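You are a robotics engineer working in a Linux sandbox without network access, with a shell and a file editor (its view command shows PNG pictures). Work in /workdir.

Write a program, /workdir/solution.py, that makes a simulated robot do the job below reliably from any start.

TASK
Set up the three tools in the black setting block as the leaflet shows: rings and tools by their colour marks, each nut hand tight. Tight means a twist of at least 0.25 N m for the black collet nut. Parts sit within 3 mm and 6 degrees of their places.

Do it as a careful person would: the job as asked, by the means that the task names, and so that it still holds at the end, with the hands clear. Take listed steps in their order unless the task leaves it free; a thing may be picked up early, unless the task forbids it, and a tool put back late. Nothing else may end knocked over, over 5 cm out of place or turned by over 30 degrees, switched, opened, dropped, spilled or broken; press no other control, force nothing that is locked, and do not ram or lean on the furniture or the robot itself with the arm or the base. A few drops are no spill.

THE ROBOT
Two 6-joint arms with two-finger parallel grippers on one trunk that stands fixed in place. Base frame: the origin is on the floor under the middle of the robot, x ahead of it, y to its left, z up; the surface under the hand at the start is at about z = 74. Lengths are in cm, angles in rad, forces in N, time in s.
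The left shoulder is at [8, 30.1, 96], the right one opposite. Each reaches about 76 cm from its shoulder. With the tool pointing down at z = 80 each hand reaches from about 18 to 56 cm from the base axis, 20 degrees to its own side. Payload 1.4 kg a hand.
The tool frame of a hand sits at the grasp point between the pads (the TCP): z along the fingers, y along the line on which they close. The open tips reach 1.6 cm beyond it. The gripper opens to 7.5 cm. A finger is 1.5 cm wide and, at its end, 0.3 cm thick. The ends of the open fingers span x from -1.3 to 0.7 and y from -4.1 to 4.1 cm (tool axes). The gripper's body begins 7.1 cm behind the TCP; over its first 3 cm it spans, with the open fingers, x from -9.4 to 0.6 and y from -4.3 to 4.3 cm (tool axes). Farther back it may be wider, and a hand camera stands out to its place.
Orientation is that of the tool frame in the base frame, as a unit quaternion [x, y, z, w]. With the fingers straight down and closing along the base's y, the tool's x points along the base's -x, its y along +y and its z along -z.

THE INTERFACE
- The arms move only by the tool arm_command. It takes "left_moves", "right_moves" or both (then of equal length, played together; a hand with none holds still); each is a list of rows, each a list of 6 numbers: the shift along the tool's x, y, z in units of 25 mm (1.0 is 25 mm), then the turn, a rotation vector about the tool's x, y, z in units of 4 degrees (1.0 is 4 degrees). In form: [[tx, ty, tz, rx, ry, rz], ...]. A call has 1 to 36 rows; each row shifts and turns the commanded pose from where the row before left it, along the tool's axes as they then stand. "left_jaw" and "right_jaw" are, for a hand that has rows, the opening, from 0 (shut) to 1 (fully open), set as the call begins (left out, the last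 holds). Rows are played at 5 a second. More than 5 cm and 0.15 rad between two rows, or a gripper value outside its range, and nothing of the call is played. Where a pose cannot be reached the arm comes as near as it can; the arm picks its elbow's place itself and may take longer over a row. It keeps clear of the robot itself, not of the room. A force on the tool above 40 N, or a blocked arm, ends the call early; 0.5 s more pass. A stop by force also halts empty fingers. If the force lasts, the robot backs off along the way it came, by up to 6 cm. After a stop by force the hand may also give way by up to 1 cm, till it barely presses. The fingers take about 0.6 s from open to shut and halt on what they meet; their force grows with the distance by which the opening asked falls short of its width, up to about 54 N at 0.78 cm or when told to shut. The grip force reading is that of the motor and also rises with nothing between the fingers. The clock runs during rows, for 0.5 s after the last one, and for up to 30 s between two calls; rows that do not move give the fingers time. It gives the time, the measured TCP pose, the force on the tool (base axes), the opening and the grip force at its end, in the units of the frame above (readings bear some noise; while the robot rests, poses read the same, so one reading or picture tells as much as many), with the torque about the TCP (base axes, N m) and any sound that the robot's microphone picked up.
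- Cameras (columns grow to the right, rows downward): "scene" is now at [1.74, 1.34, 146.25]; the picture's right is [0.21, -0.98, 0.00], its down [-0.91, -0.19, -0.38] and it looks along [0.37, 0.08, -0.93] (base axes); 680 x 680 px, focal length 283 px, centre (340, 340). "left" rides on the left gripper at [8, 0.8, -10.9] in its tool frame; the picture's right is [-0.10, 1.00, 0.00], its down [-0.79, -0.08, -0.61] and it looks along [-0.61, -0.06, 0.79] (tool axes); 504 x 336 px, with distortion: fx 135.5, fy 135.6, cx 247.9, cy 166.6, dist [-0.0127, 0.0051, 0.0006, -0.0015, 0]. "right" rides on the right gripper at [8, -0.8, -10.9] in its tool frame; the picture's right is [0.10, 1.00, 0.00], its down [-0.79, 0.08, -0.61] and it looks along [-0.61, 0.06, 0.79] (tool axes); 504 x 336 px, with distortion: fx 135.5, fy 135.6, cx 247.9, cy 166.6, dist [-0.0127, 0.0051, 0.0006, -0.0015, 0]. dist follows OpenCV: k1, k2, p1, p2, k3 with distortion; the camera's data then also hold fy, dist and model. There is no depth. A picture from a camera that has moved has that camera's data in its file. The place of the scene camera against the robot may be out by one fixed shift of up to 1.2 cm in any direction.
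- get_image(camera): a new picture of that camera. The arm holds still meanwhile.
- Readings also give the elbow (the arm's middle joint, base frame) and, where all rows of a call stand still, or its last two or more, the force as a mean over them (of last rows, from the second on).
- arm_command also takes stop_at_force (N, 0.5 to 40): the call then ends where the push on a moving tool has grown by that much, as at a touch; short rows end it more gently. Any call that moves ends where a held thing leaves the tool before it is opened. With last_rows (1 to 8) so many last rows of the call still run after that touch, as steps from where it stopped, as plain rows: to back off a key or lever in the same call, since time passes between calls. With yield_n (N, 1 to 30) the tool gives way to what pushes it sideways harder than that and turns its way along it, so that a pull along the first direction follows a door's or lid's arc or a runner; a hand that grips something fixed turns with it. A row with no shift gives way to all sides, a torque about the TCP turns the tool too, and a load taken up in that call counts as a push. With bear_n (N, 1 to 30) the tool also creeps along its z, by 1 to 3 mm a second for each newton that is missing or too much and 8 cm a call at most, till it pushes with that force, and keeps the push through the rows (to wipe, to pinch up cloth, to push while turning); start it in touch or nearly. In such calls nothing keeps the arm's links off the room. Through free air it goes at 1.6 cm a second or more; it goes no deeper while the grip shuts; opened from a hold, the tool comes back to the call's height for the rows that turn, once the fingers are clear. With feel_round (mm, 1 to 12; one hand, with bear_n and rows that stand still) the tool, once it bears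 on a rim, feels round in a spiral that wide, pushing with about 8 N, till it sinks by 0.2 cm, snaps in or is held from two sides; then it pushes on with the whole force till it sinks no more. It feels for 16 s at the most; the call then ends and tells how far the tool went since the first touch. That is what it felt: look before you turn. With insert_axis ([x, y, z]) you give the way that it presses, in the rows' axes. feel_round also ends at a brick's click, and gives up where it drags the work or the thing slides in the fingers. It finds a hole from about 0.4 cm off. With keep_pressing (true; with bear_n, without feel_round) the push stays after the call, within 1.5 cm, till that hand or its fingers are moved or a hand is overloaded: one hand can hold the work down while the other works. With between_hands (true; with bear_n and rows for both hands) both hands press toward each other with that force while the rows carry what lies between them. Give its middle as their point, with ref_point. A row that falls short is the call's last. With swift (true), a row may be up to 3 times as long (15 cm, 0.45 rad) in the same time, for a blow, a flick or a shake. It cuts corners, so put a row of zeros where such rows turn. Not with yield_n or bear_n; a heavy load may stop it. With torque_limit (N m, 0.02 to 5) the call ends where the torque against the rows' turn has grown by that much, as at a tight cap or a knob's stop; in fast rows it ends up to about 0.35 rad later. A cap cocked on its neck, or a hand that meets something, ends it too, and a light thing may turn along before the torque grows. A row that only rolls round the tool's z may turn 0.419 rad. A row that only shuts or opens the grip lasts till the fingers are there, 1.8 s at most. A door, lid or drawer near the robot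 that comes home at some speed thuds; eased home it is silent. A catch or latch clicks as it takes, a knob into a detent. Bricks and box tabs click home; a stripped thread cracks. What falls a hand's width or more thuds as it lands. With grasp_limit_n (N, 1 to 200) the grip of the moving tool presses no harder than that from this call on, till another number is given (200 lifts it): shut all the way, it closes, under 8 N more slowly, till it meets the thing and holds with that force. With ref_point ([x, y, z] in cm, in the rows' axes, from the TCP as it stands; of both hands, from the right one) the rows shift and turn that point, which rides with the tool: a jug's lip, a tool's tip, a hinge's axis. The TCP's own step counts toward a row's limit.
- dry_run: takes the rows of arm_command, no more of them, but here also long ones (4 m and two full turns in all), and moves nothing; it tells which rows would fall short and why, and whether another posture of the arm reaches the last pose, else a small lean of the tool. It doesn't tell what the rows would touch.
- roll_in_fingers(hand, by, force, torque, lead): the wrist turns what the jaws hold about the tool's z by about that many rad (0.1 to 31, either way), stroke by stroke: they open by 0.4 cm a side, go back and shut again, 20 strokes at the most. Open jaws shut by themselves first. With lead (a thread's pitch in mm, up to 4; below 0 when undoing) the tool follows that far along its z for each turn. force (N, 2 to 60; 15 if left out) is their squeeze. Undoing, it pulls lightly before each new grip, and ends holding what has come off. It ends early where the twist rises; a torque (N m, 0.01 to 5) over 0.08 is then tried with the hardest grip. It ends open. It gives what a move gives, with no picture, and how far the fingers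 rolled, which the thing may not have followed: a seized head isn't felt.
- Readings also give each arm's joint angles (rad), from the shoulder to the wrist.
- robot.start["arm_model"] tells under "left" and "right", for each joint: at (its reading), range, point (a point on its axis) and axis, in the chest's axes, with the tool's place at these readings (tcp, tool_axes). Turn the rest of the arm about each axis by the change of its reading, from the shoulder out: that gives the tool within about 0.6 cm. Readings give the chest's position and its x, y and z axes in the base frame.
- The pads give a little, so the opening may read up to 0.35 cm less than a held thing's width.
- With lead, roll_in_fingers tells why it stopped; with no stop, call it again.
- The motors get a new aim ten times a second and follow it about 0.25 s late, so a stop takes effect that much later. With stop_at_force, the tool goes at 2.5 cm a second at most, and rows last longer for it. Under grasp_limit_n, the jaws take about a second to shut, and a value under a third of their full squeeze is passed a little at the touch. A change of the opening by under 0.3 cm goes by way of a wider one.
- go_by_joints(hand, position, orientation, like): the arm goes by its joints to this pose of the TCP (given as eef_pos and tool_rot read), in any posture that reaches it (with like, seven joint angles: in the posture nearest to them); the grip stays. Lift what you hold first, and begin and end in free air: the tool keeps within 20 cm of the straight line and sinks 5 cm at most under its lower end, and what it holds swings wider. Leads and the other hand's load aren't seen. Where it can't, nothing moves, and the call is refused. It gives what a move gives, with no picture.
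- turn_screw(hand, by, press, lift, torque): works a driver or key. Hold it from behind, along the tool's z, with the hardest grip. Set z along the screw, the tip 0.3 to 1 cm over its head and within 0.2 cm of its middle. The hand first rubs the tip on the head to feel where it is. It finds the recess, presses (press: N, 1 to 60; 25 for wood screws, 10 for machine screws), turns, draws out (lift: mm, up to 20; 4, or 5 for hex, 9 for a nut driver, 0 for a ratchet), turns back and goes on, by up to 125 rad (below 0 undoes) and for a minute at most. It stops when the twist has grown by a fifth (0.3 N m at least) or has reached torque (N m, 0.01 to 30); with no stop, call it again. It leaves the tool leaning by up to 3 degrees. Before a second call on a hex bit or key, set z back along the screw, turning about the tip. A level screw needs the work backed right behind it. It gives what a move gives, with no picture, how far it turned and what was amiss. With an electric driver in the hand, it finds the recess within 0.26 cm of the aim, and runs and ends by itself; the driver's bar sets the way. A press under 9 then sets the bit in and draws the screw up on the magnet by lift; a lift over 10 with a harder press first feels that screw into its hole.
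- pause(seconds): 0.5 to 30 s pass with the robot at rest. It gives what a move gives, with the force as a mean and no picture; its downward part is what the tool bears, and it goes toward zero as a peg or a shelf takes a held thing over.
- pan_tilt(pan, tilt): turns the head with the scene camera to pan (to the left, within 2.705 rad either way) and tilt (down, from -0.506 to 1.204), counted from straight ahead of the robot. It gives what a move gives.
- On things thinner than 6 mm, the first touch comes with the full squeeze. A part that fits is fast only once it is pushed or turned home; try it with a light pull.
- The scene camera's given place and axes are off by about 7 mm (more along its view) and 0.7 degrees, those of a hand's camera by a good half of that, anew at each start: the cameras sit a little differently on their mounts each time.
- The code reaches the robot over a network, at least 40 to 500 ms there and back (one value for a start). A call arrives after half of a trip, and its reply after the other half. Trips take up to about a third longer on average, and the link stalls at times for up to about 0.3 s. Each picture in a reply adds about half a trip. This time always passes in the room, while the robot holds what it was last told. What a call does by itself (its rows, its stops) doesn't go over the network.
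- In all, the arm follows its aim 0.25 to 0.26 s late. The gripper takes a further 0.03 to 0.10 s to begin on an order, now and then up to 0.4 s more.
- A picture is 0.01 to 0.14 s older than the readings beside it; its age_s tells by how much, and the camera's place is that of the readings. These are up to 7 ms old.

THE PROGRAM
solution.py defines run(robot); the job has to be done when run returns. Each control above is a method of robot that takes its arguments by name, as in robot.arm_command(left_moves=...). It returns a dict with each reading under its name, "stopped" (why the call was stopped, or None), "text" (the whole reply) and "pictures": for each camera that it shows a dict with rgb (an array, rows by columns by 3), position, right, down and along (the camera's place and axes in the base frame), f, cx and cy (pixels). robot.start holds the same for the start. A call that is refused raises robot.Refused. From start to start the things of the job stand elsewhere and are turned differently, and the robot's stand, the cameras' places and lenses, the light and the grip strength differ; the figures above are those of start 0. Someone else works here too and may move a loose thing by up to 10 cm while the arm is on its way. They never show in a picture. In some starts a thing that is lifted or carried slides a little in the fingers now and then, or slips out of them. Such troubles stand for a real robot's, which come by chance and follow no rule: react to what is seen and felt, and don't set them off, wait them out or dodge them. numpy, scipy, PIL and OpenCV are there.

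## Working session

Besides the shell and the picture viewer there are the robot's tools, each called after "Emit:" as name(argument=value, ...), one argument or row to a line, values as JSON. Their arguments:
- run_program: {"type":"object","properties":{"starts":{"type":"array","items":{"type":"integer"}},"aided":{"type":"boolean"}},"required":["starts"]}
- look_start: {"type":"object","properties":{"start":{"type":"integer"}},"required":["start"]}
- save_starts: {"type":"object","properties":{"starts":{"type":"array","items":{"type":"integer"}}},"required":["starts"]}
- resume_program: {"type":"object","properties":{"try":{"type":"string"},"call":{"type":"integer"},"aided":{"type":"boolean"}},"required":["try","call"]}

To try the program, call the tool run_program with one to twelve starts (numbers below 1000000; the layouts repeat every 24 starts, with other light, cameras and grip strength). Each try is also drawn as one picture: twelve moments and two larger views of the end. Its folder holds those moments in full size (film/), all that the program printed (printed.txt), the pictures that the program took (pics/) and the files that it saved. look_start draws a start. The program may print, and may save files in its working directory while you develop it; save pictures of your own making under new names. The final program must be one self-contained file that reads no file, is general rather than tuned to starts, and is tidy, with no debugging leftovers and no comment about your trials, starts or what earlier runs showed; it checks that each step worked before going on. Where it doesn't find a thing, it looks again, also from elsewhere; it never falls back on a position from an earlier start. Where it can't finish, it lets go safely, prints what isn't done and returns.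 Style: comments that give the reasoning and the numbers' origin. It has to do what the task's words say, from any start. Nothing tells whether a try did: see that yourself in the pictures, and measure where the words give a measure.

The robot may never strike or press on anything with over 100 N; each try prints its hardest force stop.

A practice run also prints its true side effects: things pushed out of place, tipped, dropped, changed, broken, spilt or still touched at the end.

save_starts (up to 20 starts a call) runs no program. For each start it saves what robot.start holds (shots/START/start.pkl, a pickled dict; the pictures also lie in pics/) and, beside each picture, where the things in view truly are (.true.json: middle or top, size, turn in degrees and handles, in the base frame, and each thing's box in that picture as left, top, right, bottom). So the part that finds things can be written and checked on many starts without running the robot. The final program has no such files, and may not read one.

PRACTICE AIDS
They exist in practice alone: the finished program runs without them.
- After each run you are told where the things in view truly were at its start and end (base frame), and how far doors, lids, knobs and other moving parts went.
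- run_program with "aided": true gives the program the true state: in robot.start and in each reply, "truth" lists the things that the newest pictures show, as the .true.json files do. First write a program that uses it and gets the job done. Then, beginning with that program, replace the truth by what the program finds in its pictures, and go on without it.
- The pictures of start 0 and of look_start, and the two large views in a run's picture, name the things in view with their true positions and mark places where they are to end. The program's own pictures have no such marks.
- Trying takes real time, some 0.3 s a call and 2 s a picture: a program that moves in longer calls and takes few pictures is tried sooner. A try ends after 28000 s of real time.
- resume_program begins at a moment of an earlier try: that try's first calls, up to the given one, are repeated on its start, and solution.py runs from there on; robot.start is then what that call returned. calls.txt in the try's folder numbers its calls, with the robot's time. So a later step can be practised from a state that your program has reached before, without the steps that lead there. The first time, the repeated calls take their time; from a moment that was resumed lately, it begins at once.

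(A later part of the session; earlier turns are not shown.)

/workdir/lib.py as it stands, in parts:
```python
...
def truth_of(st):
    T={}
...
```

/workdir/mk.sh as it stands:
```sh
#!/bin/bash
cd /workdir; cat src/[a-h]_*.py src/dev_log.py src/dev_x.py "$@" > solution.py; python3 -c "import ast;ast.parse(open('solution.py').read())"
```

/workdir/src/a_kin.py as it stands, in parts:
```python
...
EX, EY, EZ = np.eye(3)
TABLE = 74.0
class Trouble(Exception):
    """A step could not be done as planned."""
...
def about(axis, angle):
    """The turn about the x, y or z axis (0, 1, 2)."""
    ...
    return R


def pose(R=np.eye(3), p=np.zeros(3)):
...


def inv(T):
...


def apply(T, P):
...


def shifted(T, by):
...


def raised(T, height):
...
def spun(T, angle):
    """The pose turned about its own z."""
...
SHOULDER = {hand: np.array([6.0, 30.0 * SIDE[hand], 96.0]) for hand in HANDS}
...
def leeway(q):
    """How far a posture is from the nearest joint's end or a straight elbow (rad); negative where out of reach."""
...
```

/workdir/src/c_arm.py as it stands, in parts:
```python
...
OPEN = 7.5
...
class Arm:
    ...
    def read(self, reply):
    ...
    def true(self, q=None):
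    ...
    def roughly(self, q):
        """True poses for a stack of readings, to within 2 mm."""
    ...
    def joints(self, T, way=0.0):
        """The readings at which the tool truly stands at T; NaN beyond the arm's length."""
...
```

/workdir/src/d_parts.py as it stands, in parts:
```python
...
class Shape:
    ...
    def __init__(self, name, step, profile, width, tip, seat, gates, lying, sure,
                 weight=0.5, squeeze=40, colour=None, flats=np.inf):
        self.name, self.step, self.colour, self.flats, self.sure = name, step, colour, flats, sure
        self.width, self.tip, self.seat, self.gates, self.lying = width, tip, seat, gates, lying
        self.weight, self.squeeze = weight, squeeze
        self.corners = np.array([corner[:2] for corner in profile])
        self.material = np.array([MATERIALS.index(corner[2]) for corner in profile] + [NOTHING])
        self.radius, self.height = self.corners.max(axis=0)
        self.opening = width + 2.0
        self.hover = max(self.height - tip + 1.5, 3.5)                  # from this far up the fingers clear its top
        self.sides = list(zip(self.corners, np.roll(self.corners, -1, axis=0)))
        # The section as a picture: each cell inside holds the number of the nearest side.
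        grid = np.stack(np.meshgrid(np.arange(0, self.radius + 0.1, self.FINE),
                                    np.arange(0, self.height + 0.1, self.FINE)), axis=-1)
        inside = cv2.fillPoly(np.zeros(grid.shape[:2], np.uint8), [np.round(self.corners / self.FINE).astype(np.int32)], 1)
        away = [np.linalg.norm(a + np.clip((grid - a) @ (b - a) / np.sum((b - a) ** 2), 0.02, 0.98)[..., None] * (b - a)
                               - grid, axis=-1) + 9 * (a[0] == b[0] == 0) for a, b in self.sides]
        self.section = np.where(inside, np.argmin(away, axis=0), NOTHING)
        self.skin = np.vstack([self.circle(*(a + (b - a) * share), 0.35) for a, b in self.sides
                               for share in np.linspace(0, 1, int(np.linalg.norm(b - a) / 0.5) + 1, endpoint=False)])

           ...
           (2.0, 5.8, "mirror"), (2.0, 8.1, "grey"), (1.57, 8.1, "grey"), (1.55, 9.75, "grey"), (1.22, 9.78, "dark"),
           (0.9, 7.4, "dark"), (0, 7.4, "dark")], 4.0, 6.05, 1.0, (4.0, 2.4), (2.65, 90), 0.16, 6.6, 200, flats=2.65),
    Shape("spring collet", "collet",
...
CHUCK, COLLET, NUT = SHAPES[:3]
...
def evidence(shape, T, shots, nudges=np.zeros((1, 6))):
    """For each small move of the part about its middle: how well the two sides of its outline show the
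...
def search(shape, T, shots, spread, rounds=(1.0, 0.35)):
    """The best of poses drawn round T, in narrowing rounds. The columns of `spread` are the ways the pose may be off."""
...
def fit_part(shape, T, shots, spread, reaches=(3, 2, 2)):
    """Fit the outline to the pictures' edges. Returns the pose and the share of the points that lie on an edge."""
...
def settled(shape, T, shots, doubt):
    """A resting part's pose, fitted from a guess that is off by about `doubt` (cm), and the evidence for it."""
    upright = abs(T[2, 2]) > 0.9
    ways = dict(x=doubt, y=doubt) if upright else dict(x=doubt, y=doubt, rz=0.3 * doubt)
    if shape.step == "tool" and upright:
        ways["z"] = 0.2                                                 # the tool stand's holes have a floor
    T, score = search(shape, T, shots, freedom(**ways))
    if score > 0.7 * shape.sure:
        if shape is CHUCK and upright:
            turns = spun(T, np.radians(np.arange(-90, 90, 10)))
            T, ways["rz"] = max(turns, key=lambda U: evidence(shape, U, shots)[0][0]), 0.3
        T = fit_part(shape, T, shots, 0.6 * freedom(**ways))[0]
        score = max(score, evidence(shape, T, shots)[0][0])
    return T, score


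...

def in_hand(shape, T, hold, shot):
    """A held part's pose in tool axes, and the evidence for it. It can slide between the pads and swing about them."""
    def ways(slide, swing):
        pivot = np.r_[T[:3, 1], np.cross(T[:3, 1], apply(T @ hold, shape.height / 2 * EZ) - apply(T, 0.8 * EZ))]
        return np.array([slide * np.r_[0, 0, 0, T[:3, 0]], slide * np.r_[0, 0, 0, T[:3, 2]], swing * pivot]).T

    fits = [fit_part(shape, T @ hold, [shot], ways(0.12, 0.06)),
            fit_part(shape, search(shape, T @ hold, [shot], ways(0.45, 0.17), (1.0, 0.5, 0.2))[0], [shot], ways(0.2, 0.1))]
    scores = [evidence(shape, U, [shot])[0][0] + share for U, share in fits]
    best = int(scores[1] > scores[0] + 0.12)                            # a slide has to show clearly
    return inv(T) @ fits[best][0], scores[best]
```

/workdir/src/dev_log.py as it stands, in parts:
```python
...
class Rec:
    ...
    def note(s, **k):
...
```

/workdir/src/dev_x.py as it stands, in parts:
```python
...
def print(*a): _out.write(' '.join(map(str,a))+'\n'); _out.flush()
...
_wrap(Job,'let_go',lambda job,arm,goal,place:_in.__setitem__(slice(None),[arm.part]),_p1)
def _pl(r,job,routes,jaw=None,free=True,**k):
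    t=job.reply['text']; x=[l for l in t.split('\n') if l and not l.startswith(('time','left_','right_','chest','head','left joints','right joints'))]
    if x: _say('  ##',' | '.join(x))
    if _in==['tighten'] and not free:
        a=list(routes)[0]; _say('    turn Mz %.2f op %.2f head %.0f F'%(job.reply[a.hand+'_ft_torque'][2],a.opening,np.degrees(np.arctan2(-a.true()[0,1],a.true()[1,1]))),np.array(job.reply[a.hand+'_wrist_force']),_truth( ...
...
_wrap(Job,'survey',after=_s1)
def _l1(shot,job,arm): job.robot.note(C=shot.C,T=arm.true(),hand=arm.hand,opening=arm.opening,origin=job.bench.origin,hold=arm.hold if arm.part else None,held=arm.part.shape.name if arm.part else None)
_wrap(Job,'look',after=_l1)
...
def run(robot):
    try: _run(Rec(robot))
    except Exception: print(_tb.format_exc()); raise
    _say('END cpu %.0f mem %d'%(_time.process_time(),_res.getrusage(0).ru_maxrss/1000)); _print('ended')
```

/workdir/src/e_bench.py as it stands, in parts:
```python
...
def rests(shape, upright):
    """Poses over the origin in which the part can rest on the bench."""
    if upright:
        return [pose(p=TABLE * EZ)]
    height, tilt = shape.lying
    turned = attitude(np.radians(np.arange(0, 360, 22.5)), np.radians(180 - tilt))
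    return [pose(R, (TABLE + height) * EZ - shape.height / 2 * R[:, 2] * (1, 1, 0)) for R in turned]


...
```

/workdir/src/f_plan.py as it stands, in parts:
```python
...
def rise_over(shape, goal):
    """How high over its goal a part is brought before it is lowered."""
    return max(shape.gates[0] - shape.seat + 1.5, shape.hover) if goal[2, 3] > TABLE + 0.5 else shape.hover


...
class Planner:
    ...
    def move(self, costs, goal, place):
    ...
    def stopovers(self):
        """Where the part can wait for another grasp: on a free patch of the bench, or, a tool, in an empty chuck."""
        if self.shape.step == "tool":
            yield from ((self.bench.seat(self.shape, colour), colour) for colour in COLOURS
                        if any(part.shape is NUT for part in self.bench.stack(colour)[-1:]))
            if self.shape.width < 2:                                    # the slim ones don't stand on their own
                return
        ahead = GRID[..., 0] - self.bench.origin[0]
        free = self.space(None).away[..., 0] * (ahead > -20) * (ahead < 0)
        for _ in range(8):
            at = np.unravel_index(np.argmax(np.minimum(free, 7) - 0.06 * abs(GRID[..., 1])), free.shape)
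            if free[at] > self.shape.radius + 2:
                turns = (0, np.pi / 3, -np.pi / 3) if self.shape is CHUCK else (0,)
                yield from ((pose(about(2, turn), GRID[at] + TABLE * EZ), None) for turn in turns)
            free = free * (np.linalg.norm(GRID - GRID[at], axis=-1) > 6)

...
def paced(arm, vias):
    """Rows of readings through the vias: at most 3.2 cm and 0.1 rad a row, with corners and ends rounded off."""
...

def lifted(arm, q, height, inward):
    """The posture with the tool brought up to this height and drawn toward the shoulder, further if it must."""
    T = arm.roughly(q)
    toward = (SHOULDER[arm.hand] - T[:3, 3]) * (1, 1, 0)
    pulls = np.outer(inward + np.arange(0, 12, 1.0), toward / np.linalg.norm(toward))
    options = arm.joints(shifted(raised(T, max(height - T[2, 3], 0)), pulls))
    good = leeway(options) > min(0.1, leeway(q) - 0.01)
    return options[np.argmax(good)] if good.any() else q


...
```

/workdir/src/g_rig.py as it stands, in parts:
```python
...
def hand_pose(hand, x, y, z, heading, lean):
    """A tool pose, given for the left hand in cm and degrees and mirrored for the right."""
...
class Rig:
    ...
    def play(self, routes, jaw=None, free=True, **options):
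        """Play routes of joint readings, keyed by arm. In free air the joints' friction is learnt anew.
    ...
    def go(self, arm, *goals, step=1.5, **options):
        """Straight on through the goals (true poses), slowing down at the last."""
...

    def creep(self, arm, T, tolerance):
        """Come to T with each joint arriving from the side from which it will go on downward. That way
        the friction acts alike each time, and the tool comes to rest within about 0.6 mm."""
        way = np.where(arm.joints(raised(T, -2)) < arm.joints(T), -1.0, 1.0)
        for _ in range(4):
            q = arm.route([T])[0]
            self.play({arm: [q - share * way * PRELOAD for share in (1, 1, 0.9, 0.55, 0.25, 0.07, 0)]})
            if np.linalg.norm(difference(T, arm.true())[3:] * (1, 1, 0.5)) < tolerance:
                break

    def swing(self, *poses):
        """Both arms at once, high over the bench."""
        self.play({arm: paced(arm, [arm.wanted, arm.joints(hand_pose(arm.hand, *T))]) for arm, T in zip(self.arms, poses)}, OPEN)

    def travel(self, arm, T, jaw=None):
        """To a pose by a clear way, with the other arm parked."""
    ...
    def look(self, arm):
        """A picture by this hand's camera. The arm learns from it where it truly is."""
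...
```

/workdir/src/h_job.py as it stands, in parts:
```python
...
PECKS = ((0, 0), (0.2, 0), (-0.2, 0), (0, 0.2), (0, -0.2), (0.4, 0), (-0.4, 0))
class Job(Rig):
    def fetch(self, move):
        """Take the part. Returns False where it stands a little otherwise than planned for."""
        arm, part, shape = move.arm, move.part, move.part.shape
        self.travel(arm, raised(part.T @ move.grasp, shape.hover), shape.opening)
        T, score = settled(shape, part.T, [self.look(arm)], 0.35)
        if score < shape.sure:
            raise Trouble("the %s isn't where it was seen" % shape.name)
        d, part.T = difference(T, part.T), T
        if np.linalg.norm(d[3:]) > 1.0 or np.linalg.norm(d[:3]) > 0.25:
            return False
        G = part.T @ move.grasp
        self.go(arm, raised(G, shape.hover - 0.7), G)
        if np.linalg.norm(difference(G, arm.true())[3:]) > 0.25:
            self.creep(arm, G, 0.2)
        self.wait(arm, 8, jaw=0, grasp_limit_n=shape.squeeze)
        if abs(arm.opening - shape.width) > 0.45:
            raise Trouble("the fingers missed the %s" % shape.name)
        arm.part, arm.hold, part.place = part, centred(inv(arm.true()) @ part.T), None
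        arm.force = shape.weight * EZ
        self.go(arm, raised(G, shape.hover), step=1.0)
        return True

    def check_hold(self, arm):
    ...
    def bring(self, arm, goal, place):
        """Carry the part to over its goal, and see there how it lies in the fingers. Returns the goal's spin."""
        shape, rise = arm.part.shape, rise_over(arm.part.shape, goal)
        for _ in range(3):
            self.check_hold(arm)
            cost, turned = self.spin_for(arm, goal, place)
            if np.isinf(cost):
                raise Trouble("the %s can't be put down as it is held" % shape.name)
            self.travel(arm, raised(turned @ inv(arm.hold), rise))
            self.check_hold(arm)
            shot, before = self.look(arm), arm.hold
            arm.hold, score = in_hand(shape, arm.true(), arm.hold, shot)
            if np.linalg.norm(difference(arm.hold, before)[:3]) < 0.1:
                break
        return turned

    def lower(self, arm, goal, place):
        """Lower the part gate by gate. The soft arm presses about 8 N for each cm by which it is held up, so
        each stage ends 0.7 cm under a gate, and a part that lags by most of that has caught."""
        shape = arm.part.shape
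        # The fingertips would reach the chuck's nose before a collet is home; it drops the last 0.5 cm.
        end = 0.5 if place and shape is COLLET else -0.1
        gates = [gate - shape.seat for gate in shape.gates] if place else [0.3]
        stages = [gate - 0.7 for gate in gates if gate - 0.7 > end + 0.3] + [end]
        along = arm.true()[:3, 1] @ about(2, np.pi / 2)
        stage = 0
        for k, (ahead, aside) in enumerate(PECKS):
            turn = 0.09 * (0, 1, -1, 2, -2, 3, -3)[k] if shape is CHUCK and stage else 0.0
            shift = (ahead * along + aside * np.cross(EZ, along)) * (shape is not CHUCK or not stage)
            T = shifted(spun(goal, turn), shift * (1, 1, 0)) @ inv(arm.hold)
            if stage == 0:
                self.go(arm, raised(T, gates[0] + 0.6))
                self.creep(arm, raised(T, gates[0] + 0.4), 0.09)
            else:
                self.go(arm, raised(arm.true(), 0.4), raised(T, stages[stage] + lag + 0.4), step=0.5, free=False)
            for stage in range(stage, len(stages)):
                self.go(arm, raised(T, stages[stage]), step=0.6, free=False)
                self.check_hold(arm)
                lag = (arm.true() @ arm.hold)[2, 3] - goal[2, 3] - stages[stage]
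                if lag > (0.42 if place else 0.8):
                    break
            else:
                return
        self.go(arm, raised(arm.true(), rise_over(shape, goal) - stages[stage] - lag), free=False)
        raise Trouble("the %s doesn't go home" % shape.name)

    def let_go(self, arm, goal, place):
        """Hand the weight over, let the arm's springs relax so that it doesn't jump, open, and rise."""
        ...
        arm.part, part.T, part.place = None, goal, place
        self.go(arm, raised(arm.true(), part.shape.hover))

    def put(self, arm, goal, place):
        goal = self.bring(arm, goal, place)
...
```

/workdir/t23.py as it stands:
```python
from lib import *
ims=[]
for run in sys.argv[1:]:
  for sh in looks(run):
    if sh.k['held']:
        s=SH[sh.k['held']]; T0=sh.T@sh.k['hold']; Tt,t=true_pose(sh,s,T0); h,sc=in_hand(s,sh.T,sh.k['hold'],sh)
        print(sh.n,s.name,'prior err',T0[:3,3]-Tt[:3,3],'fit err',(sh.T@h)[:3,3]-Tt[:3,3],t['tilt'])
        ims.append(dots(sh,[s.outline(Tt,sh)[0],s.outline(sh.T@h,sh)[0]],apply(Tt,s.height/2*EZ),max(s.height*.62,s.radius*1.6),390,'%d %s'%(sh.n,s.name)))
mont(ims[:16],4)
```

View /workdir/tmp/a.png

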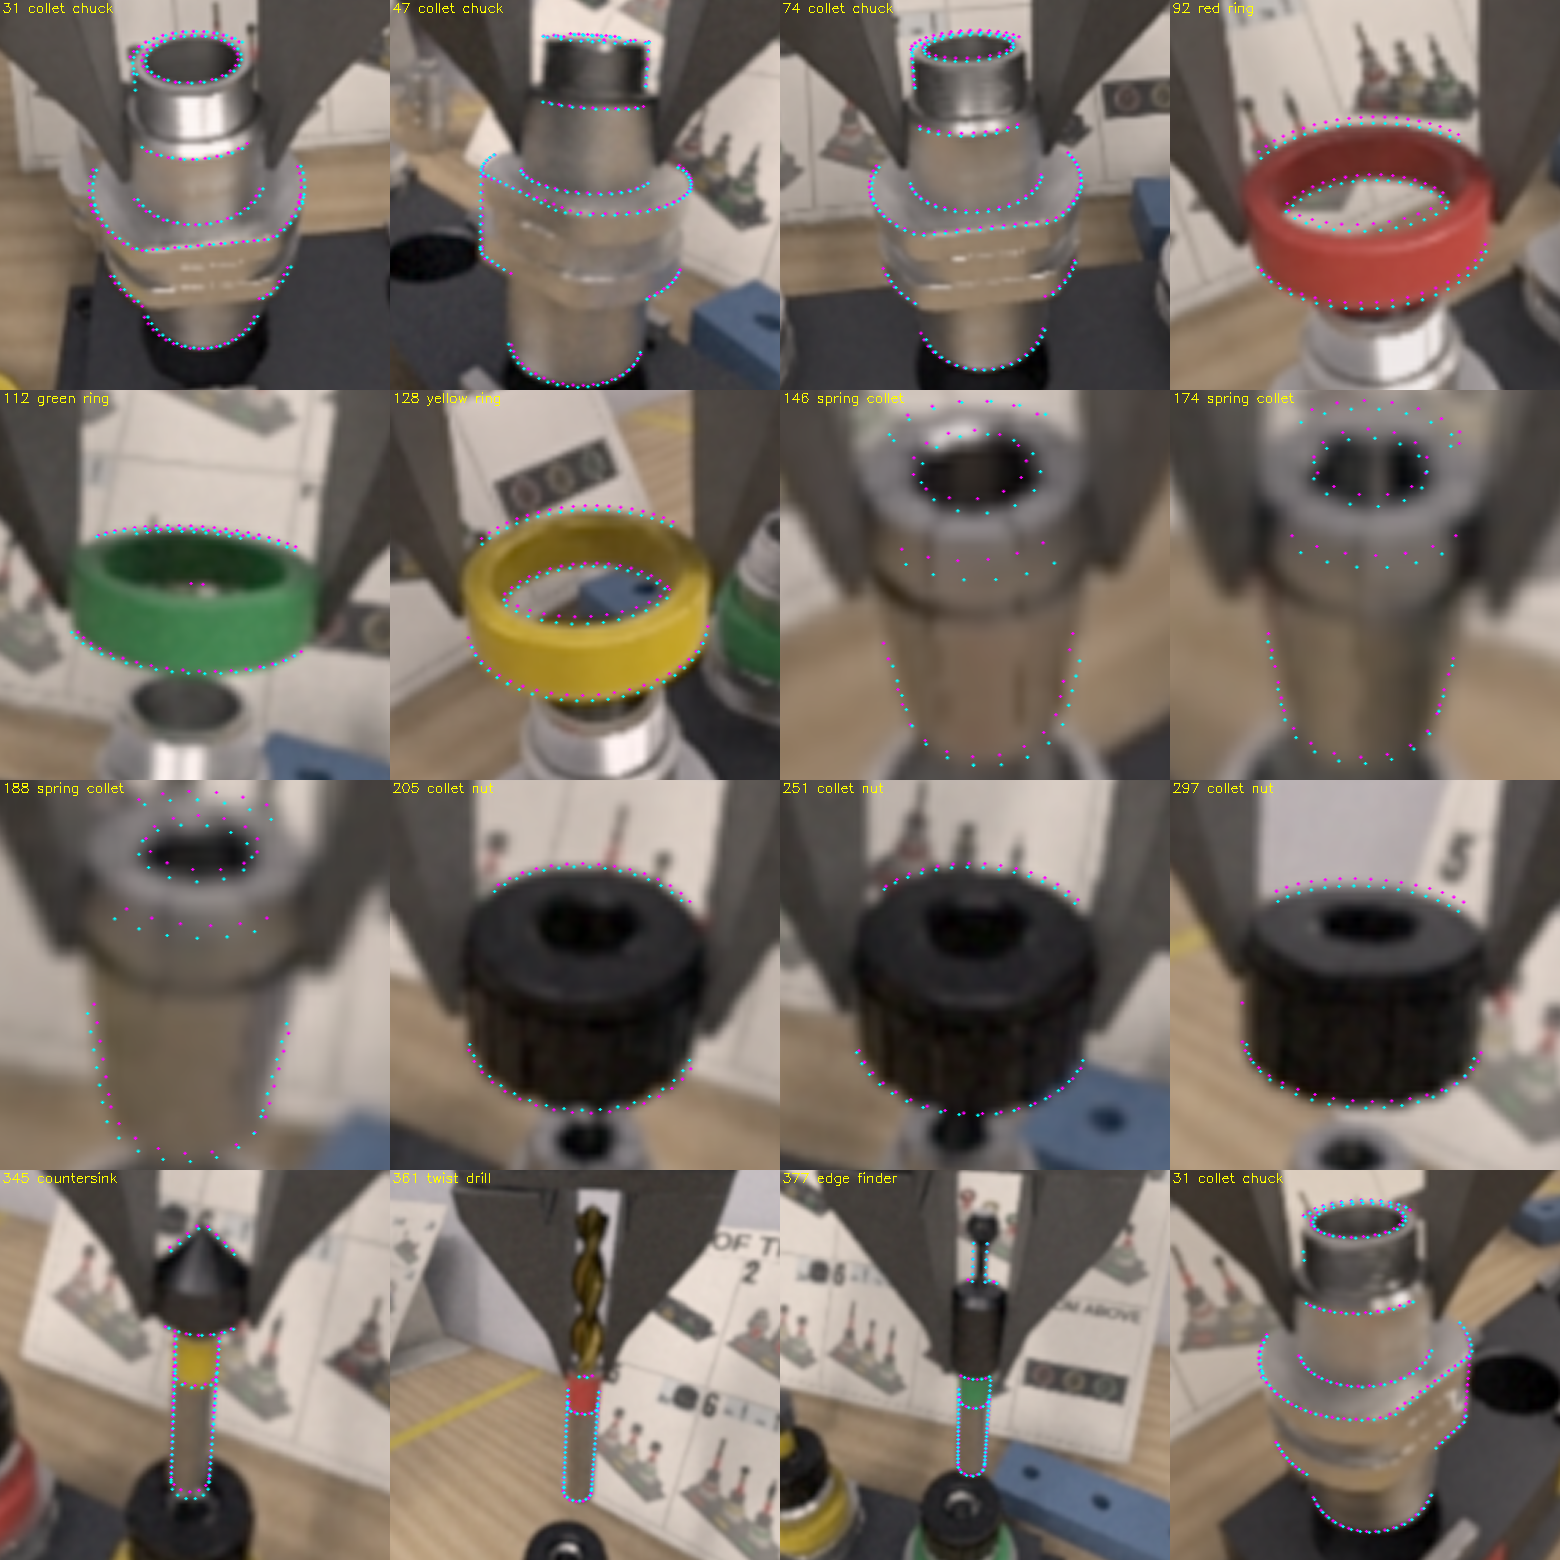

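```bash
cd /workdir && cat > t24.py <<'EOF'
from lib import *
for n in ('twist drill','countersink','edge finder'):
    print(n,sorted({t['foot_top_z'][0] for st in range(24) for t in truth_of(st) if t['name']==n}))
EOF
python3 t24.py
python3 - <<'EOF'
import re
def sub(f,a,b,c=1):
    s=open(f).read(); assert a in s,(f,a); open(f,'w').write(s.replace(a,b,c))
f='src/d_parts.py'
sub(f,'''    if shape.step == "tool" and upright:
        ways["z"] = 0.2                                                 # the tool stand's holes have a floor
''','')
sub(f,'''        self.opening = width + 2.0
''','''        self.opening = width + 2.0
        self.slim = height_over_width = self.height > 6 * width         # these stand only in the tool stand
''')
sub(f,"self.slim = height_over_width = self.height > 6 * width         #","self.slim = self.height > 6 * width                             #")
s=open(f).read(); i=s.index('def in_hand')
open(f,'w').write(s[:i]+'''def in_hand(shape, T, hold, shot):
    """A held part's pose in tool axes, and the evidence for it. One picture can't tell lower from nearer, but
    between the pads a part only slides the way its weight pulls, or swings about them."""
    def ways(slide, swing):
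        pivot = np.r_[T[:3, 1], np.cross(T[:3, 1], apply(T @ hold, shape.height / 2 * EZ) - apply(T, 0.8 * EZ))]
        return np.array([np.r_[0, 0, 0, 0.04 * np.cross(EZ, T[:3, 1])], np.r_[0, 0, 0, slide * EZ], swing * pivot]).T

    fits = [fit_part(shape, T @ hold, [shot], ways(0.2, 0.015)),
            fit_part(shape, search(shape, T @ hold, [shot], ways(0.6, 0.17), (1.0, 0.5, 0.2))[0], [shot], ways(0.2, 0.1))]
    scores = [evidence(shape, U, [shot])[0][0] + share for U, share in fits]
    best = int(scores[1] > scores[0] + 0.2)                             # a swing has to show clearly
    return inv(T) @ fits[best][0], scores[best]
''')
sub(f,"4.0, 6.05, 1.0, (4.0, 2.4),","4.0, 6.05, 1.0, (4.0,),")
f='src/e_bench.py'
sub(f,"return [pose(p=TABLE * EZ)]","return [pose(p=(TABLE + 0.5 * shape.slim) * EZ)]                # the tool stand's holes have a floor")
f='src/f_plan.py'
sub(f,"if self.shape.width < 2:                                    # the slim ones don't stand on their own\n","if self.shape.slim:\n")
sub(f,"if goal[2, 3] > TABLE + 0.5 else","if goal[2, 3] > TABLE + 0.7 else")
sub(f,'''def lifted(arm, q, height, inward):
    """The posture with the tool brought up to this height and drawn toward the shoulder, further if it must."""
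    T = arm.roughly(q)
    toward = (SHOULDER[arm.hand] - T[:3, 3]) * (1, 1, 0)
    pulls = np.outer(inward + np.arange(0, 12, 1.0), toward / np.linalg.norm(toward))
    options = arm.joints(shifted(raised(T, max(height - T[2, 3], 0)), pulls))
    good = leeway(options) > min(0.1, leeway(q) - 0.01)
    return options[np.argmax(good)] if good.any() else q
''','''def drawn_in(arm, T, inward=0.0, room=0.1):
    """The posture for a pose that is drawn toward the shoulder by `inward`, or further till it leaves the
    joints that much room. Where none does, the arm's present one."""
    toward = (SHOULDER[arm.hand] - T[:3, 3]) * (1, 1, 0)
    options = arm.joints(shifted(T, np.outer(inward + np.arange(0, 14, 1.0), toward / np.linalg.norm(toward))))
    good = leeway(options) > room
    return options[np.argmax(good)] if good.any() else None


def lifted(arm, q, height, inward):
    """The posture with the tool brought up to this height and drawn in; q itself where that can't be had."""
    T = arm.roughly(q)
    higher = drawn_in(arm, raised(T, max(height - T[2, 3], 0)), inward, min(0.1, leeway(q) - 0.01))
    return q if higher is None else higher
''')
sub(f," Where none does, the arm's present one."," None where that can't be had.")
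f='src/g_rig.py'
sub(f,'''        self.play({arm: paced(arm, [arm.wanted, arm.joints(hand_pose(arm.hand, *T))]) for arm, T in zip(self.arms, poses)}, OPEN)''',
'''        goals = {arm: drawn_in(arm, hand_pose(arm.hand, *T)) for arm, T in zip(self.arms, poses)}
        self.play({arm: paced(arm, [arm.wanted, q]) for arm, q in goals.items() if q is not None}, OPEN)''')
sub(f,"def creep(self, arm, T, tolerance):","def creep(self, arm, T, tolerance=np.inf):")
f='src/h_job.py'
s=open(f).read(); i=s.index('    def lower(self'); j=s.index('    def let_go(')
open(f,'w').write(s[:i]+'''    def sink(self, arm, T, goal, height, limit):
        """Lower the part to this height over its goal, and tell whether it got under the limit. The soft arm
        trails by up to 0.4 cm and presses only 8 N for each cm, so it is urged once before that is denied."""
        for urge in (0.0, 0.6):
            self.go(arm, raised(T, height - urge), step=0.6, free=False)
            self.check_hold(arm)
            if self.height_over(arm, goal) < limit:
                return True
        return False

    def height_over(self, arm, goal):
        return (arm.true() @ arm.hold)[2, 3] - goal[2, 3]

    def lower(self, arm, goal, place):
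        """Lower the part gate by gate. Where it catches, lift it and try a little aside, a chuck a little turned."""
        shape = arm.part.shape
        # The fingertips would reach the chuck's nose before a collet is home; it drops the last 0.5 cm.
        end = 0.5 if place and shape is COLLET else -0.1
        gates = [gate - shape.seat for gate in shape.gates] if place else [0.3]
        stages = [(gate - 0.7, gate - 0.25) for gate in gates if gate > end + 1] + [(end, end + (0.45 if place else 0.9))]
        along = arm.true()[:3, 1] @ about(2, np.pi / 2)
        stage, shift, turns = 0, np.zeros(3), iter((0.1, -0.1, 0.2, -0.2, 0.3, -0.3))
        for ahead, aside in PECKS:
            between_lugs = shape is CHUCK and stage > 0
            shift = shift if between_lugs else (ahead * along + aside * np.cross(EZ, along)) * (1, 1, 0)
            T = shifted(spun(goal, next(turns) if between_lugs else 0.0), shift) @ inv(arm.hold)
            if stage == 0:
                self.go(arm, raised(T, gates[0] + 0.6))
                self.creep(arm, raised(T, gates[0] + 0.4), 0.12)
            else:
                self.go(arm, raised(arm.true(), 0.6), raised(T, self.height_over(arm, goal) + 0.6), step=0.5, free=False)
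            while self.sink(arm, T, goal, *stages[stage]):
                stage += 1
                if stage == len(stages):
                    return
        self.go(arm, raised(arm.true(), rise_over(shape, goal) - self.height_over(arm, goal)), free=False)
        raise Trouble("the %s doesn't go home" % shape.name)

'''+s[j:])
sub(f,'''        self.travel(arm, raised(part.T @ move.grasp, shape.hover), shape.opening)
''','''        self.travel(arm, raised(part.T @ move.grasp, shape.hover), shape.opening)
        self.creep(arm, raised(part.T @ move.grasp, shape.hover))
''')
sub(f,'''            self.travel(arm, raised(turned @ inv(arm.hold), rise))
''','''            self.travel(arm, raised(turned @ inv(arm.hold), rise))
            self.creep(arm, raised(turned @ inv(arm.hold), rise))
''')
sub(f,'''        self.go(arm, raised(arm.true(), part.shape.hover))
''','''        self.go(arm, raised(arm.true(), part.shape.hover))
        self.look(arm)
''')
f='src/dev_x.py'
sub(f,"def _pl(r,job,routes,jaw=None,free=True,**k):\n","def _pl(r,job,routes,jaw=None,free=True,**k):\n    job.robot.note(arms={a.hand:dict(way=a.way,q=a.q,T=a.true(),hold=a.hold,held=a.part and a.part.shape.name,theta=a.theta,bias=a.bias,play=a.play,wanted=a.wanted) for a in routes},origin=job.bench and job.bench.origin,free=free)\n")
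sub(f,"def _l1(shot,job,arm): job.robot.note(","def _l1(shot,job,arm): job.robot.note(parts=[(p.shape.name,p.T,p.place) for p in job.bench.parts],")
sub(f,"except Exception: print(_tb.format_exc()); raise","except Exception: print(_tb.format_exc()); _print('CRASH'); return")
EOF
./mk.sh; python3 t23.py 018_start35 018_start31
```

```text
twist drill [74.5]
countersink [74.0]
edge finder [74.5]
31 collet chuck prior err [-0.101 -0.118  0.087] fit err [-0.034 -0.118  0.037] 1
47 collet chuck prior err [-0.219 -0.105  0.137] fit err [-0.133 -0.033 -0.013] 2
74 collet chuck prior err [ 0.02  -0.086 -0.016] fit err [ 0.053 -0.086 -0.117] 1
92 red ring prior err [ 0.058 -0.073 -0.073] fit err [ 0.058 -0.074 -0.233] 0
112 green ring prior err [-0.071  0.071  0.021] fit err [-0.071  0.071 -0.04 ] 0
128 yellow ring prior err [ 0.08  -0.083 -0.108] fit err [ 0.083 -0.085 -0.214] 1
146 spring collet prior err [ 0.058 -0.078  0.008] fit err [ 0.053 -0.075 -0.134] 0
174 spring collet prior err [-0.061 -0.021 -0.061] fit err [-0.052 -0.018 -0.071] 1
188 spring collet prior err [-0.081  0.054 -0.061] fit err [-0.074  0.055 -0.081] 0
205 collet nut prior err [-0.028  0.04  -0.057] fit err [-0.02   0.043 -0.023] 0
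251 collet nut prior err [ 0.026  0.047 -0.037] fit err [ 0.029  0.047 -0.1  ] 1
297 collet nut prior err [0.042 0.074 0.425] fit err [ 0.09   0.103 -0.191] 1
345 countersink prior err [-0.234 -0.106  0.379] fit err [-0.266 -0.118  0.139] 1
361 twist drill prior err [ 0.387  0.21  -0.564] fit err [ 0.309  0.166 -0.325] 1
377 edge finder prior err [-0.056 -0.002 -0.073] fit err [-0.052 -0.001  0.013] 1
31 collet chuck prior err [-0.009 -0.02   0.212] fit err [-0.019 -0.012 -0.076] 1
46 collet chuck prior err [0.013 0.001 0.263] fit err [ 0.033 -0.022 -0.142] 1
75 collet chuck prior err [-0.263  0.106  0.114] fit err [-0.222  0.091  0.001] 0
```

Emit:
run_program(
  starts=[48,49,50,51,52,53,55,56],
  aided=true,
)

```text
start 48: the program ran to its end; ended at 53 s after 26 calls; force stops 0; side effects: none; picture: runs/019_start48/film.png
truly, at the start (base frame, cm): bare collet chuck middle [42.0, 32.3, 78.9], turned -50.0 degrees; red marker ring middle [31.3, 35.5, 74.7], turned -123.0 degrees; spring collet middle [36.8, -23.3, 75.7], turned 47.0 degrees; twist drill middle [55.4, -18.7, 80.2], turned 14.0 degrees; bare collet chuck middle [51.8, 51.2, 78.9], turned 7.0 degrees; yellow marker ring middle [31.7, 27.6, 74.7], turned 179.0 degrees; spring collet middle [38.1, 13.9, 75.7], turned -164.0 degrees; countersink middle [35.5, 21.4, 78.3], turned 43.0 degrees; bare collet chuck middle [40.9, 57.2, 78.9], turned -52.0 degrees; green marker ring middle [50.8, 38.6, 74.7], turned 73.0 degrees; spring collet middle [67.2, -23.4, 75.7], turned -154.0 degrees; edge finder middle [54.1, -13.4, 80.1], turned 14.0 degrees; black collet nut middle [33.1, 5.4, 75.2], turned -90.0 degrees; black collet nut middle [28.8, -1.7, 75.2], turned -47.0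 degrees; black collet nut middle [37.1, -8.1, 75.2], turned 96.0 degrees; brass bush middle [33.9, -39.1, 75.0], turned -90.0 degrees
truly, at the end (base frame, cm): bare collet chuck middle [42.0, 32.3, 78.9], turned -50.0 degrees; red marker ring middle [31.3, 35.5, 74.7], turned -123.0 degrees; spring collet middle [36.8, -23.3, 75.7], turned 47.0 degrees; twist drill middle [55.4, -18.7, 80.2], turned 14.0 degrees; bare collet chuck middle [51.8, 51.2, 78.9], turned 7.0 degrees; yellow marker ring middle [31.7, 27.6, 74.7], turned 179.0 degrees; spring collet middle [38.1, 13.9, 75.7], turned -164.0 degrees; countersink middle [35.5, 21.4, 78.3], turned 43.0 degrees; bare collet chuck middle [40.9, 57.2, 78.9], turned -52.0 degrees; green marker ring middle [50.8, 38.6, 74.7], turned 73.0 degrees; spring collet middle [67.2, -23.4, 75.7], turned -154.0 degrees; edge finder middle [54.1, -13.4, 80.1], turned 14.0 degrees; black collet nut middle [33.1, 5.4, 75.2], turned -90.0 degrees; black collet nut middle [28.8, -1.7, 75.2], turned -47.0 degrees; black collet nut middle [37.1, -8.1, 75.2], turned 96.0 degrees; aluminium gripper finger middle [33.9, 65.9, 77.1], turned -90.0 degrees
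truly, parts that move: white box inner wall turns from 90 (shut) to 0 (open) degrees: 0 at the start, 0 to 0 on the way, 0 at the end; white box right front ear turns from 90 (shut) to 0 (open) degrees: -0 at the start, -0 to -0 on the way, -0 at the end; white box left front ear turns from 90 (shut) to 0 (open) degrees: -0 at the start, -0 to -0 on the way, -0 at the end
CRASH

start 49: the program ran to its end; ended at 55 s after 26 calls; force stops 0; side effects: none; picture: runs/019_start49/film.png
truly, at the start (base frame, cm): bare collet chuck middle [31.2, 24.5, 78.9], turned -33.0 degrees; red marker ring middle [32.7, 39.5, 74.7], turned 14.0 degrees; spring collet middle [37.2, 4.7, 75.7], turned -105.0 degrees; twist drill middle [53.0, -17.2, 80.2], turned -7.0 degrees; bare collet chuck middle [67.1, 46.1, 78.9], turned -127.0 degrees; yellow marker ring middle [41.4, 27.0, 74.7], turned 166.0 degrees; spring collet middle [38.0, 16.4, 75.7], turned -100.0 degrees; countersink middle [61.7, -14.0, 78.3], turned -157.0 degrees; bare collet chuck middle [51.0, 47.1, 78.9], turned -48.0 degrees; green marker ring middle [41.0, 54.1, 74.7], turned 175.0 degrees; spring collet middle [29.4, 14.6, 75.7], turned 29.0 degrees; edge finder middle [53.6, -11.8, 80.1], turned -7.0 degrees; black collet nut middle [31.4, 6.3, 75.2], turned 15.0 degrees; black collet nut middle [36.7, -8.7, 75.2], turned 21.0 degrees; black collet nut middle [39.4, -20.1, 75.2], turned 65.0 degrees; brass bush middle [33.9, -39.1, 75.0], turned -90.0 degrees
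truly, at the end (base frame, cm): bare collet chuck middle [31.2, 24.5, 78.9], turned -33.0 degrees; red marker ring middle [32.7, 39.5, 74.7], turned 14.0 degrees; spring collet middle [37.2, 4.7, 75.7], turned -105.0 degrees; twist drill middle [53.0, -17.2, 80.2], turned -7.0 degrees; bare collet chuck middle [67.1, 46.1, 78.9], turned -127.0 degrees; yellow marker ring middle [41.4, 27.0, 74.7], turned 166.0 degrees; spring collet middle [38.0, 16.4, 75.7], turned -100.0 degrees; countersink middle [61.7, -14.0, 78.3], turned -157.0 degrees; bare collet chuck middle [51.0, 47.1, 78.9], turned -48.0 degrees; green marker ring middle [41.0, 54.1, 74.7], turned 175.0 degrees; spring collet middle [29.4, 14.6, 75.7], turned 29.0 degrees; edge finder middle [53.6, -11.8, 80.1], turned -7.0 degrees; black collet nut middle [31.4, 6.3, 75.2], turned 15.0 degrees; black collet nut middle [36.7, -8.7, 75.2], turned 21.0 degrees; black collet nut middle [39.4, -20.1, 75.2], turned 65.0 degrees; orange grip tip middle [54.9, 68.9, 75.1], turned -90.0 degrees
truly, parts that move: white box inner wall turns from 90 (shut) to 0 (open) degrees: 0 at the start, 0 to 0 on the way, 0 at the end; white box right front ear turns from 90 (shut) to 0 (open) degrees: -0 at the start, -0 to -0 on the way, -0 at the end
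CRASH

start 50: the program ran to its end; ended at 60 s after 26 calls; force stops 0; side effects: none; picture: runs/019_start50/film.png
truly, at the start (base frame, cm): bare collet chuck middle [57.0, -1.7, 78.9], turned -174.0 degrees; red marker ring middle [39.6, 13.4, 74.7], turned -121.0 degrees; spring collet middle [60.8, -50.3, 75.7], turned -31.0 degrees; twist drill middle [55.4, -41.3, 80.2], turned 15.0 degrees; bare collet chuck middle [45.1, 25.2, 78.9], turned 163.0 degrees; yellow marker ring middle [34.1, 2.0, 74.7], turned -64.0 degrees; spring collet middle [37.5, -51.7, 75.7], turned 14.0 degrees; countersink middle [30.9, -14.4, 78.3], turned -118.0 degrees; bare collet chuck middle [66.6, 27.4, 78.9], turned 4.0 degrees; green marker ring middle [31.1, 22.1, 74.7], turned -1.0 degrees; spring collet middle [36.2, -45.5, 75.7], turned 128.0 degrees; edge finder middle [54.0, -36.0, 80.1], turned 15.0 degrees; black collet nut middle [41.4, -8.9, 75.2], turned 176.0 degrees; black collet nut middle [30.3, -33.6, 75.2], turned -176.0 degrees; black collet nut middle [37.9, -38.1, 75.2], turned -95.0 degrees; aluminium gripper finger middle [33.9, 42.9, 77.1], turned -90.0 degrees
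truly, at the end (base frame, cm): bare collet chuck middle [57.0, -1.7, 78.9], turned -174.0 degrees; red marker ring middle [39.6, 13.4, 74.7], turned -121.0 degrees; spring collet middle [60.8, -50.3, 75.7], turned -31.0 degrees; twist drill middle [55.4, -41.3, 80.2], turned 15.0 degrees; bare collet chuck middle [45.1, 25.2, 78.9], turned 163.0 degrees; yellow marker ring middle [34.1, 2.0, 74.7], turned -64.0 degrees; spring collet middle [37.5, -51.7, 75.7], turned 14.0 degrees; countersink middle [30.9, -14.4, 78.3], turned -118.0 degrees; bare collet chuck middle [66.6, 27.4, 78.9], turned 4.0 degrees; green marker ring middle [31.1, 22.1, 74.7], turned -1.0 degrees; spring collet middle [36.2, -45.5, 75.7], turned 128.0 degrees; edge finder middle [54.0, -36.0, 80.1], turned 15.0 degrees; black collet nut middle [41.4, -8.9, 75.2], turned 176.0 degrees; black collet nut middle [30.3, -33.6, 75.2], turned -176.0 degrees; black collet nut middle [37.9, -38.1, 75.2], turned -95.0 degrees; aluminium gripper finger middle [33.9, 35.9, 77.1], turned -90.0 degrees
CRASH

start 51: the program ran to its end; ended at 45 s after 26 calls; force stops 0; side effects: none; picture: runs/019_start51/film.png
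truly, at the start (base frame, cm): bare collet chuck middle [46.1, 25.1, 78.9], turned -158.0 degrees; red marker ring middle [49.3, 15.4, 74.7], turned -140.0 degrees; spring collet middle [40.9, -35.3, 75.7], turned 145.0 degrees; twist drill middle [63.4, -40.4, 80.2], turned 8.0 degrees; bare collet chuck middle [57.6, 27.6, 78.9], turned -137.0 degrees; yellow marker ring middle [39.8, 3.1, 74.7], turned 66.0 degrees; spring collet middle [56.2, -34.0, 75.7], turned -93.0 degrees; countersink middle [49.1, -49.5, 78.3], turned 107.0 degrees; bare collet chuck middle [43.7, -13.4, 78.9], turned 166.0 degrees; green marker ring middle [35.8, 22.3, 74.7], turned 131.0 degrees; spring collet middle [62.8, -22.1, 75.7], turned 143.0 degrees; edge finder middle [62.6, -35.0, 80.1], turned 8.0 degrees; black collet nut middle [35.3, -8.6, 75.2], turned 53.0 degrees; black collet nut middle [34.0, -19.7, 75.2], turned 19.0 degrees; black collet nut middle [41.2, -25.7, 75.2], turned -120.0 degrees; aluminium gripper finger middle [38.9, 40.9, 77.1], turned -90.0 degrees
truly, at the end (base frame, cm): bare collet chuck middle [46.1, 25.1, 78.9], turned -158.0 degrees; red marker ring middle [49.3, 15.4, 74.7], turned -140.0 degrees; spring collet middle [40.9, -35.3, 75.7], turned 145.0 degrees; bare collet chuck middle [57.6, 27.6, 78.9], turned -137.0 degrees; yellow marker ring middle [39.8, 3.1, 74.7], turned 66.0 degrees; spring collet middle [56.2, -34.0, 75.7], turned -93.0 degrees; bare collet chuck middle [43.7, -13.4, 78.9], turned 166.0 degrees; green marker ring middle [35.8, 22.3, 74.7], turned 131.0 degrees; spring collet middle [62.8, -22.1, 75.7], turned 143.0 degrees; black collet nut middle [35.3, -8.6, 75.2], turned 53.0 degrees; black collet nut middle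 [34.0, -19.7, 75.2], turned 19.0 degrees; black collet nut middle [41.2, -25.7, 75.2], turned -120.0 degrees; collet stand middle [50.9, -34.1, 74.8], turned -90.0 degrees; tool stand middle [62.6, -35.0, 75.5], turned -82.0 degrees; tool setting leaflet middle [77.4, -2.7, 87.3], turned -91.0 degrees; toothed steel jaw middle [38.9, 59.0, 76.2], turned -90.0 degrees
CRASH

start 52: the program ran to its end; ended at 55 s after 26 calls; force stops 0; side effects: none; picture: runs/019_start52/film.png
truly, at the start (base frame, cm): bare collet chuck middle [41.2, 22.7, 78.9], turned 8.0 degrees; red marker ring middle [32.3, 19.1, 74.7], turned -178.0 degrees; spring collet middle [42.2, -32.3, 75.7], turned 82.0 degrees; twist drill middle [53.0, -21.2, 80.2], turned -1.0 degrees; bare collet chuck middle [56.5, 18.1, 78.9], turned -157.0 degrees; yellow marker ring middle [41.6, 6.0, 74.7], turned 172.0 degrees; spring collet middle [61.2, -26.9, 75.7], turned 133.0 degrees; countersink middle [67.0, -20.8, 78.3], turned -164.0 degrees; bare collet chuck middle [47.8, 31.4, 78.9], turned -147.0 degrees; green marker ring middle [33.7, 32.1, 74.7], turned 54.0 degrees; spring collet middle [32.6, -5.4, 75.7], turned 74.0 degrees; edge finder middle [53.1, -15.7, 80.1], turned -1.0 degrees; black collet nut middle [39.0, -4.1, 75.2], turned -116.0 degrees; black collet nut middle [38.4, -11.7, 75.2], turned -42.0 degrees; black collet nut middle [36.2, -20.1, 75.2], turned 165.0 degrees; brass bush middle [33.9, -49.1, 75.0], turned -90.0 degrees
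truly, at the end (base frame, cm): bare collet chuck middle [41.2, 22.7, 78.9], turned 8.0 degrees; red marker ring middle [32.3, 19.1, 74.7], turned -178.0 degrees; spring collet middle [42.2, -32.3, 75.7], turned 82.0 degrees; twist drill middle [53.0, -21.2, 80.2], turned -1.0 degrees; bare collet chuck middle [56.5, 18.1, 78.9], turned -157.0 degrees; yellow marker ring middle [41.6, 6.0, 74.7], turned 172.0 degrees; spring collet middle [61.2, -26.9, 75.7], turned 133.0 degrees; countersink middle [67.0, -20.8, 78.3], turned -164.0 degrees; bare collet chuck middle [47.8, 31.4, 78.9], turned -147.0 degrees; green marker ring middle [33.7, 32.1, 74.7], turned 54.0 degrees; spring collet middle [32.6, -5.4, 75.7], turned 74.0 degrees; edge finder middle [53.1, -15.7, 80.1], turned -1.0 degrees; black collet nut middle [39.0, -4.1, 75.2], turned -116.0 degrees; black collet nut middle [38.4, -11.7, 75.2], turned -42.0 degrees; black collet nut middle [36.2, -20.1, 75.2], turned 165.0 degrees; tool setting leaflet middle [72.9, 10.4, 87.3], turned -88.0 degrees
CRASH

start 53: the program ran to its end; ended at 53 s after 26 calls; force stops 0; side effects: none; picture: runs/019_start53/film.png
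truly, at the start (base frame, cm): bare collet chuck middle [55.5, 40.3, 78.9], turned 40.0 degrees; red marker ring middle [45.3, 24.9, 74.7], turned 39.0 degrees; spring collet middle [54.1, -28.9, 75.7], turned 60.0 degrees; twist drill middle [64.3, -27.2, 80.2], turned 0.0 degrees; bare collet chuck middle [35.7, 20.2, 78.9], turned -176.0 degrees; yellow marker ring middle [45.7, 7.2, 74.7], turned 37.0 degrees; spring collet middle [44.5, -16.1, 75.7], turned -130.0 degrees; countersink middle [61.0, 7.4, 78.3], turned 158.0 degrees; bare collet chuck middle [56.1, 27.5, 78.9], turned -115.0 degrees; green marker ring middle [41.5, 36.4, 74.7], turned 2.0 degrees; spring collet middle [43.7, -36.5, 75.7], turned -160.0 degrees; edge finder middle [64.3, -21.7, 80.1], turned 0.0 degrees; black collet nut middle [36.4, 2.8, 75.2], turned -102.0 degrees; black collet nut middle [44.9, -0.6, 75.2], turned -180.0 degrees; black collet nut middle [40.8, -25.9, 75.2], turned -125.0 degrees; square flange middle [42.9, -45.1, 74.8], turned -95.0 degrees
truly, at the end (base frame, cm): bare collet chuck middle [55.5, 40.3, 78.9], turned 40.0 degrees; red marker ring middle [45.3, 24.9, 74.7], turned 39.0 degrees; spring collet middle [54.1, -28.9, 75.7], turned 60.0 degrees; twist drill middle [64.3, -27.2, 80.2], turned 0.0 degrees; bare collet chuck middle [35.7, 20.2, 78.9], turned -176.0 degrees; yellow marker ring middle [45.7, 7.2, 74.7], turned 37.0 degrees; spring collet middle [44.5, -16.1, 75.7], turned -130.0 degrees; countersink middle [61.0, 7.4, 78.3], turned 158.0 degrees; bare collet chuck middle [56.1, 27.5, 78.9], turned -115.0 degrees; spring collet middle [43.7, -36.5, 75.7], turned -160.0 degrees; edge finder middle [64.3, -21.7, 80.1], turned 0.0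 degrees; black collet nut middle [36.4, 2.8, 75.2], turned -102.0 degrees; black collet nut middle [44.9, -0.6, 75.2], turned -180.0 degrees; black collet nut middle [40.8, -25.9, 75.2], turned -125.0 degrees; tool setting leaflet middle [76.8, 11.2, 87.3], turned -85.0 degrees; tool stand middle [64.3, -21.7, 75.5], turned -90.0 degrees
CRASH

start 55: the program ran to its end; ended at 49 s after 26 calls; force stops 0; side effects: none; picture: runs/019_start55/film.png
truly, at the start (base frame, cm): bare collet chuck middle [56.2, 30.4, 78.9], turned -19.0 degrees; red marker ring middle [40.2, 25.2, 74.7], turned 62.0 degrees; spring collet middle [47.4, 5.6, 75.7], turned 158.0 degrees; twist drill middle [66.8, -32.5, 80.2], turned -22.0 degrees; bare collet chuck middle [69.8, 31.2, 78.9], turned 155.0 degrees; yellow marker ring middle [51.8, 17.7, 74.7], turned -19.0 degrees; spring collet middle [56.3, -38.9, 75.7], turned -148.0 degrees; countersink middle [48.1, -29.2, 78.3], turned -152.0 degrees; bare collet chuck middle [74.6, 42.4, 78.9], turned 179.0 degrees; green marker ring middle [43.5, 41.4, 74.7], turned -60.0 degrees; spring collet middle [47.7, -7.3, 75.7], turned 178.0 degrees; edge finder middle [68.8, -27.4, 80.1], turned -22.0 degrees; black collet nut middle [40.1, 7.6, 75.2], turned -170.0 degrees; black collet nut middle [41.7, -6.2, 75.2], turned -160.0 degrees; black collet nut middle [44.9, -22.5, 75.2], turned 49.0 degrees; brass bush middle [43.9, -54.1, 75.0], turned -90.0 degrees
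truly, at the end (base frame, cm): bare collet chuck middle [56.2, 30.4, 78.9], turned -19.0 degrees; red marker ring middle [40.2, 25.2, 74.7], turned 62.0 degrees; spring collet middle [47.4, 5.6, 75.7], turned 158.0 degrees; twist drill middle [66.8, -32.5, 80.2], turned -22.0 degrees; bare collet chuck middle [69.8, 31.2, 78.9], turned 155.0 degrees; yellow marker ring middle [51.8, 17.7, 74.7], turned -19.0 degrees; spring collet middle [56.3, -38.9, 75.7], turned -148.0 degrees; countersink middle [48.1, -29.2, 78.3], turned -152.0 degrees; bare collet chuck middle [74.6, 42.4, 78.9], turned 179.0 degrees; green marker ring middle [43.5, 41.4, 74.7], turned -60.0 degrees; spring collet middle [47.7, -7.3, 75.7], turned 178.0 degrees; edge finder middle [68.8, -27.4, 80.1], turned -22.0 degrees; black collet nut middle [40.1, 7.6, 75.2], turned -170.0 degrees; black collet nut middle [41.7, -6.2, 75.2], turned -160.0 degrees; black collet nut middle [44.9, -22.5, 75.2], turned 49.0 degrees; aluminium gripper finger middle [43.9, 50.9, 77.1], turned -90.0 degrees
CRASH

start 56: the program ran to its end; ended at 48 s after 26 calls; force stops 0; side effects: none; picture: runs/019_start56/film.png
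truly, at the start (base frame, cm): bare collet chuck middle [66.2, 23.0, 78.9], turned 58.0 degrees; red marker ring middle [49.5, 8.6, 74.7], turned -23.0 degrees; spring collet middle [50.9, -36.8, 75.7], turned -6.0 degrees; twist drill middle [57.4, -44.3, 80.2], turned -8.0 degrees; bare collet chuck middle [34.8, -13.0, 78.9], turned -15.0 degrees; yellow marker ring middle [37.5, -0.5, 74.7], turned 2.0 degrees; spring collet middle [40.4, -39.7, 75.7], turned 19.0 degrees; countersink middle [48.8, -53.6, 78.3], turned -171.0 degrees; bare collet chuck middle [57.5, 33.1, 78.9], turned -170.0 degrees; green marker ring middle [40.4, 19.5, 74.7], turned -92.0 degrees; spring collet middle [51.7, -44.2, 75.7], turned -169.0 degrees; edge finder middle [58.2, -38.8, 80.1], turned -8.0 degrees; black collet nut middle [42.1, -25.4, 75.2], turned -16.0 degrees; black collet nut middle [34.0, -21.8, 75.2], turned 28.0 degrees; black collet nut middle [31.4, -44.5, 75.2], turned -155.0 degrees; aluminium gripper finger middle [33.9, 42.9, 77.1], turned -90.0 degrees
truly, at the end (base frame, cm): bare collet chuck middle [66.2, 23.0, 78.9], turned 58.0 degrees; red marker ring middle [49.5, 8.6, 74.7], turned -23.0 degrees; bare collet chuck middle [34.8, -13.0, 78.9], turned -15.0 degrees; yellow marker ring middle [37.5, -0.5, 74.7], turned 2.0 degrees; spring collet middle [40.4, -39.7, 75.7], turned 19.0 degrees; bare collet chuck middle [57.5, 33.1, 78.9], turned -170.0 degrees; green marker ring middle [40.4, 19.5, 74.7], turned -92.0 degrees; black collet nut middle [42.1, -25.4, 75.2], turned -16.0 degrees; black collet nut middle [34.0, -21.8, 75.2], turned 28.0 degrees; black collet nut middle [31.4, -44.5, 75.2], turned -155.0 degrees; collet stand middle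 [45.9, -39.1, 74.8], turned -90.0 degrees; tool setting leaflet middle [67.4, -4.3, 87.3], turned -94.0 degrees; tool stand middle [58.2, -38.8, 75.5], turned -98.0 degrees; toothed steel jaw middle [33.9, 65.0, 76.2], turned -90.0 degrees; toothed steel jaw middle [33.9, 54.0, 76.2], turned -90.0 degrees; aluminium gripper finger middle [33.9, 42.9, 77.1], turned -90.0 degrees
CRASH
```

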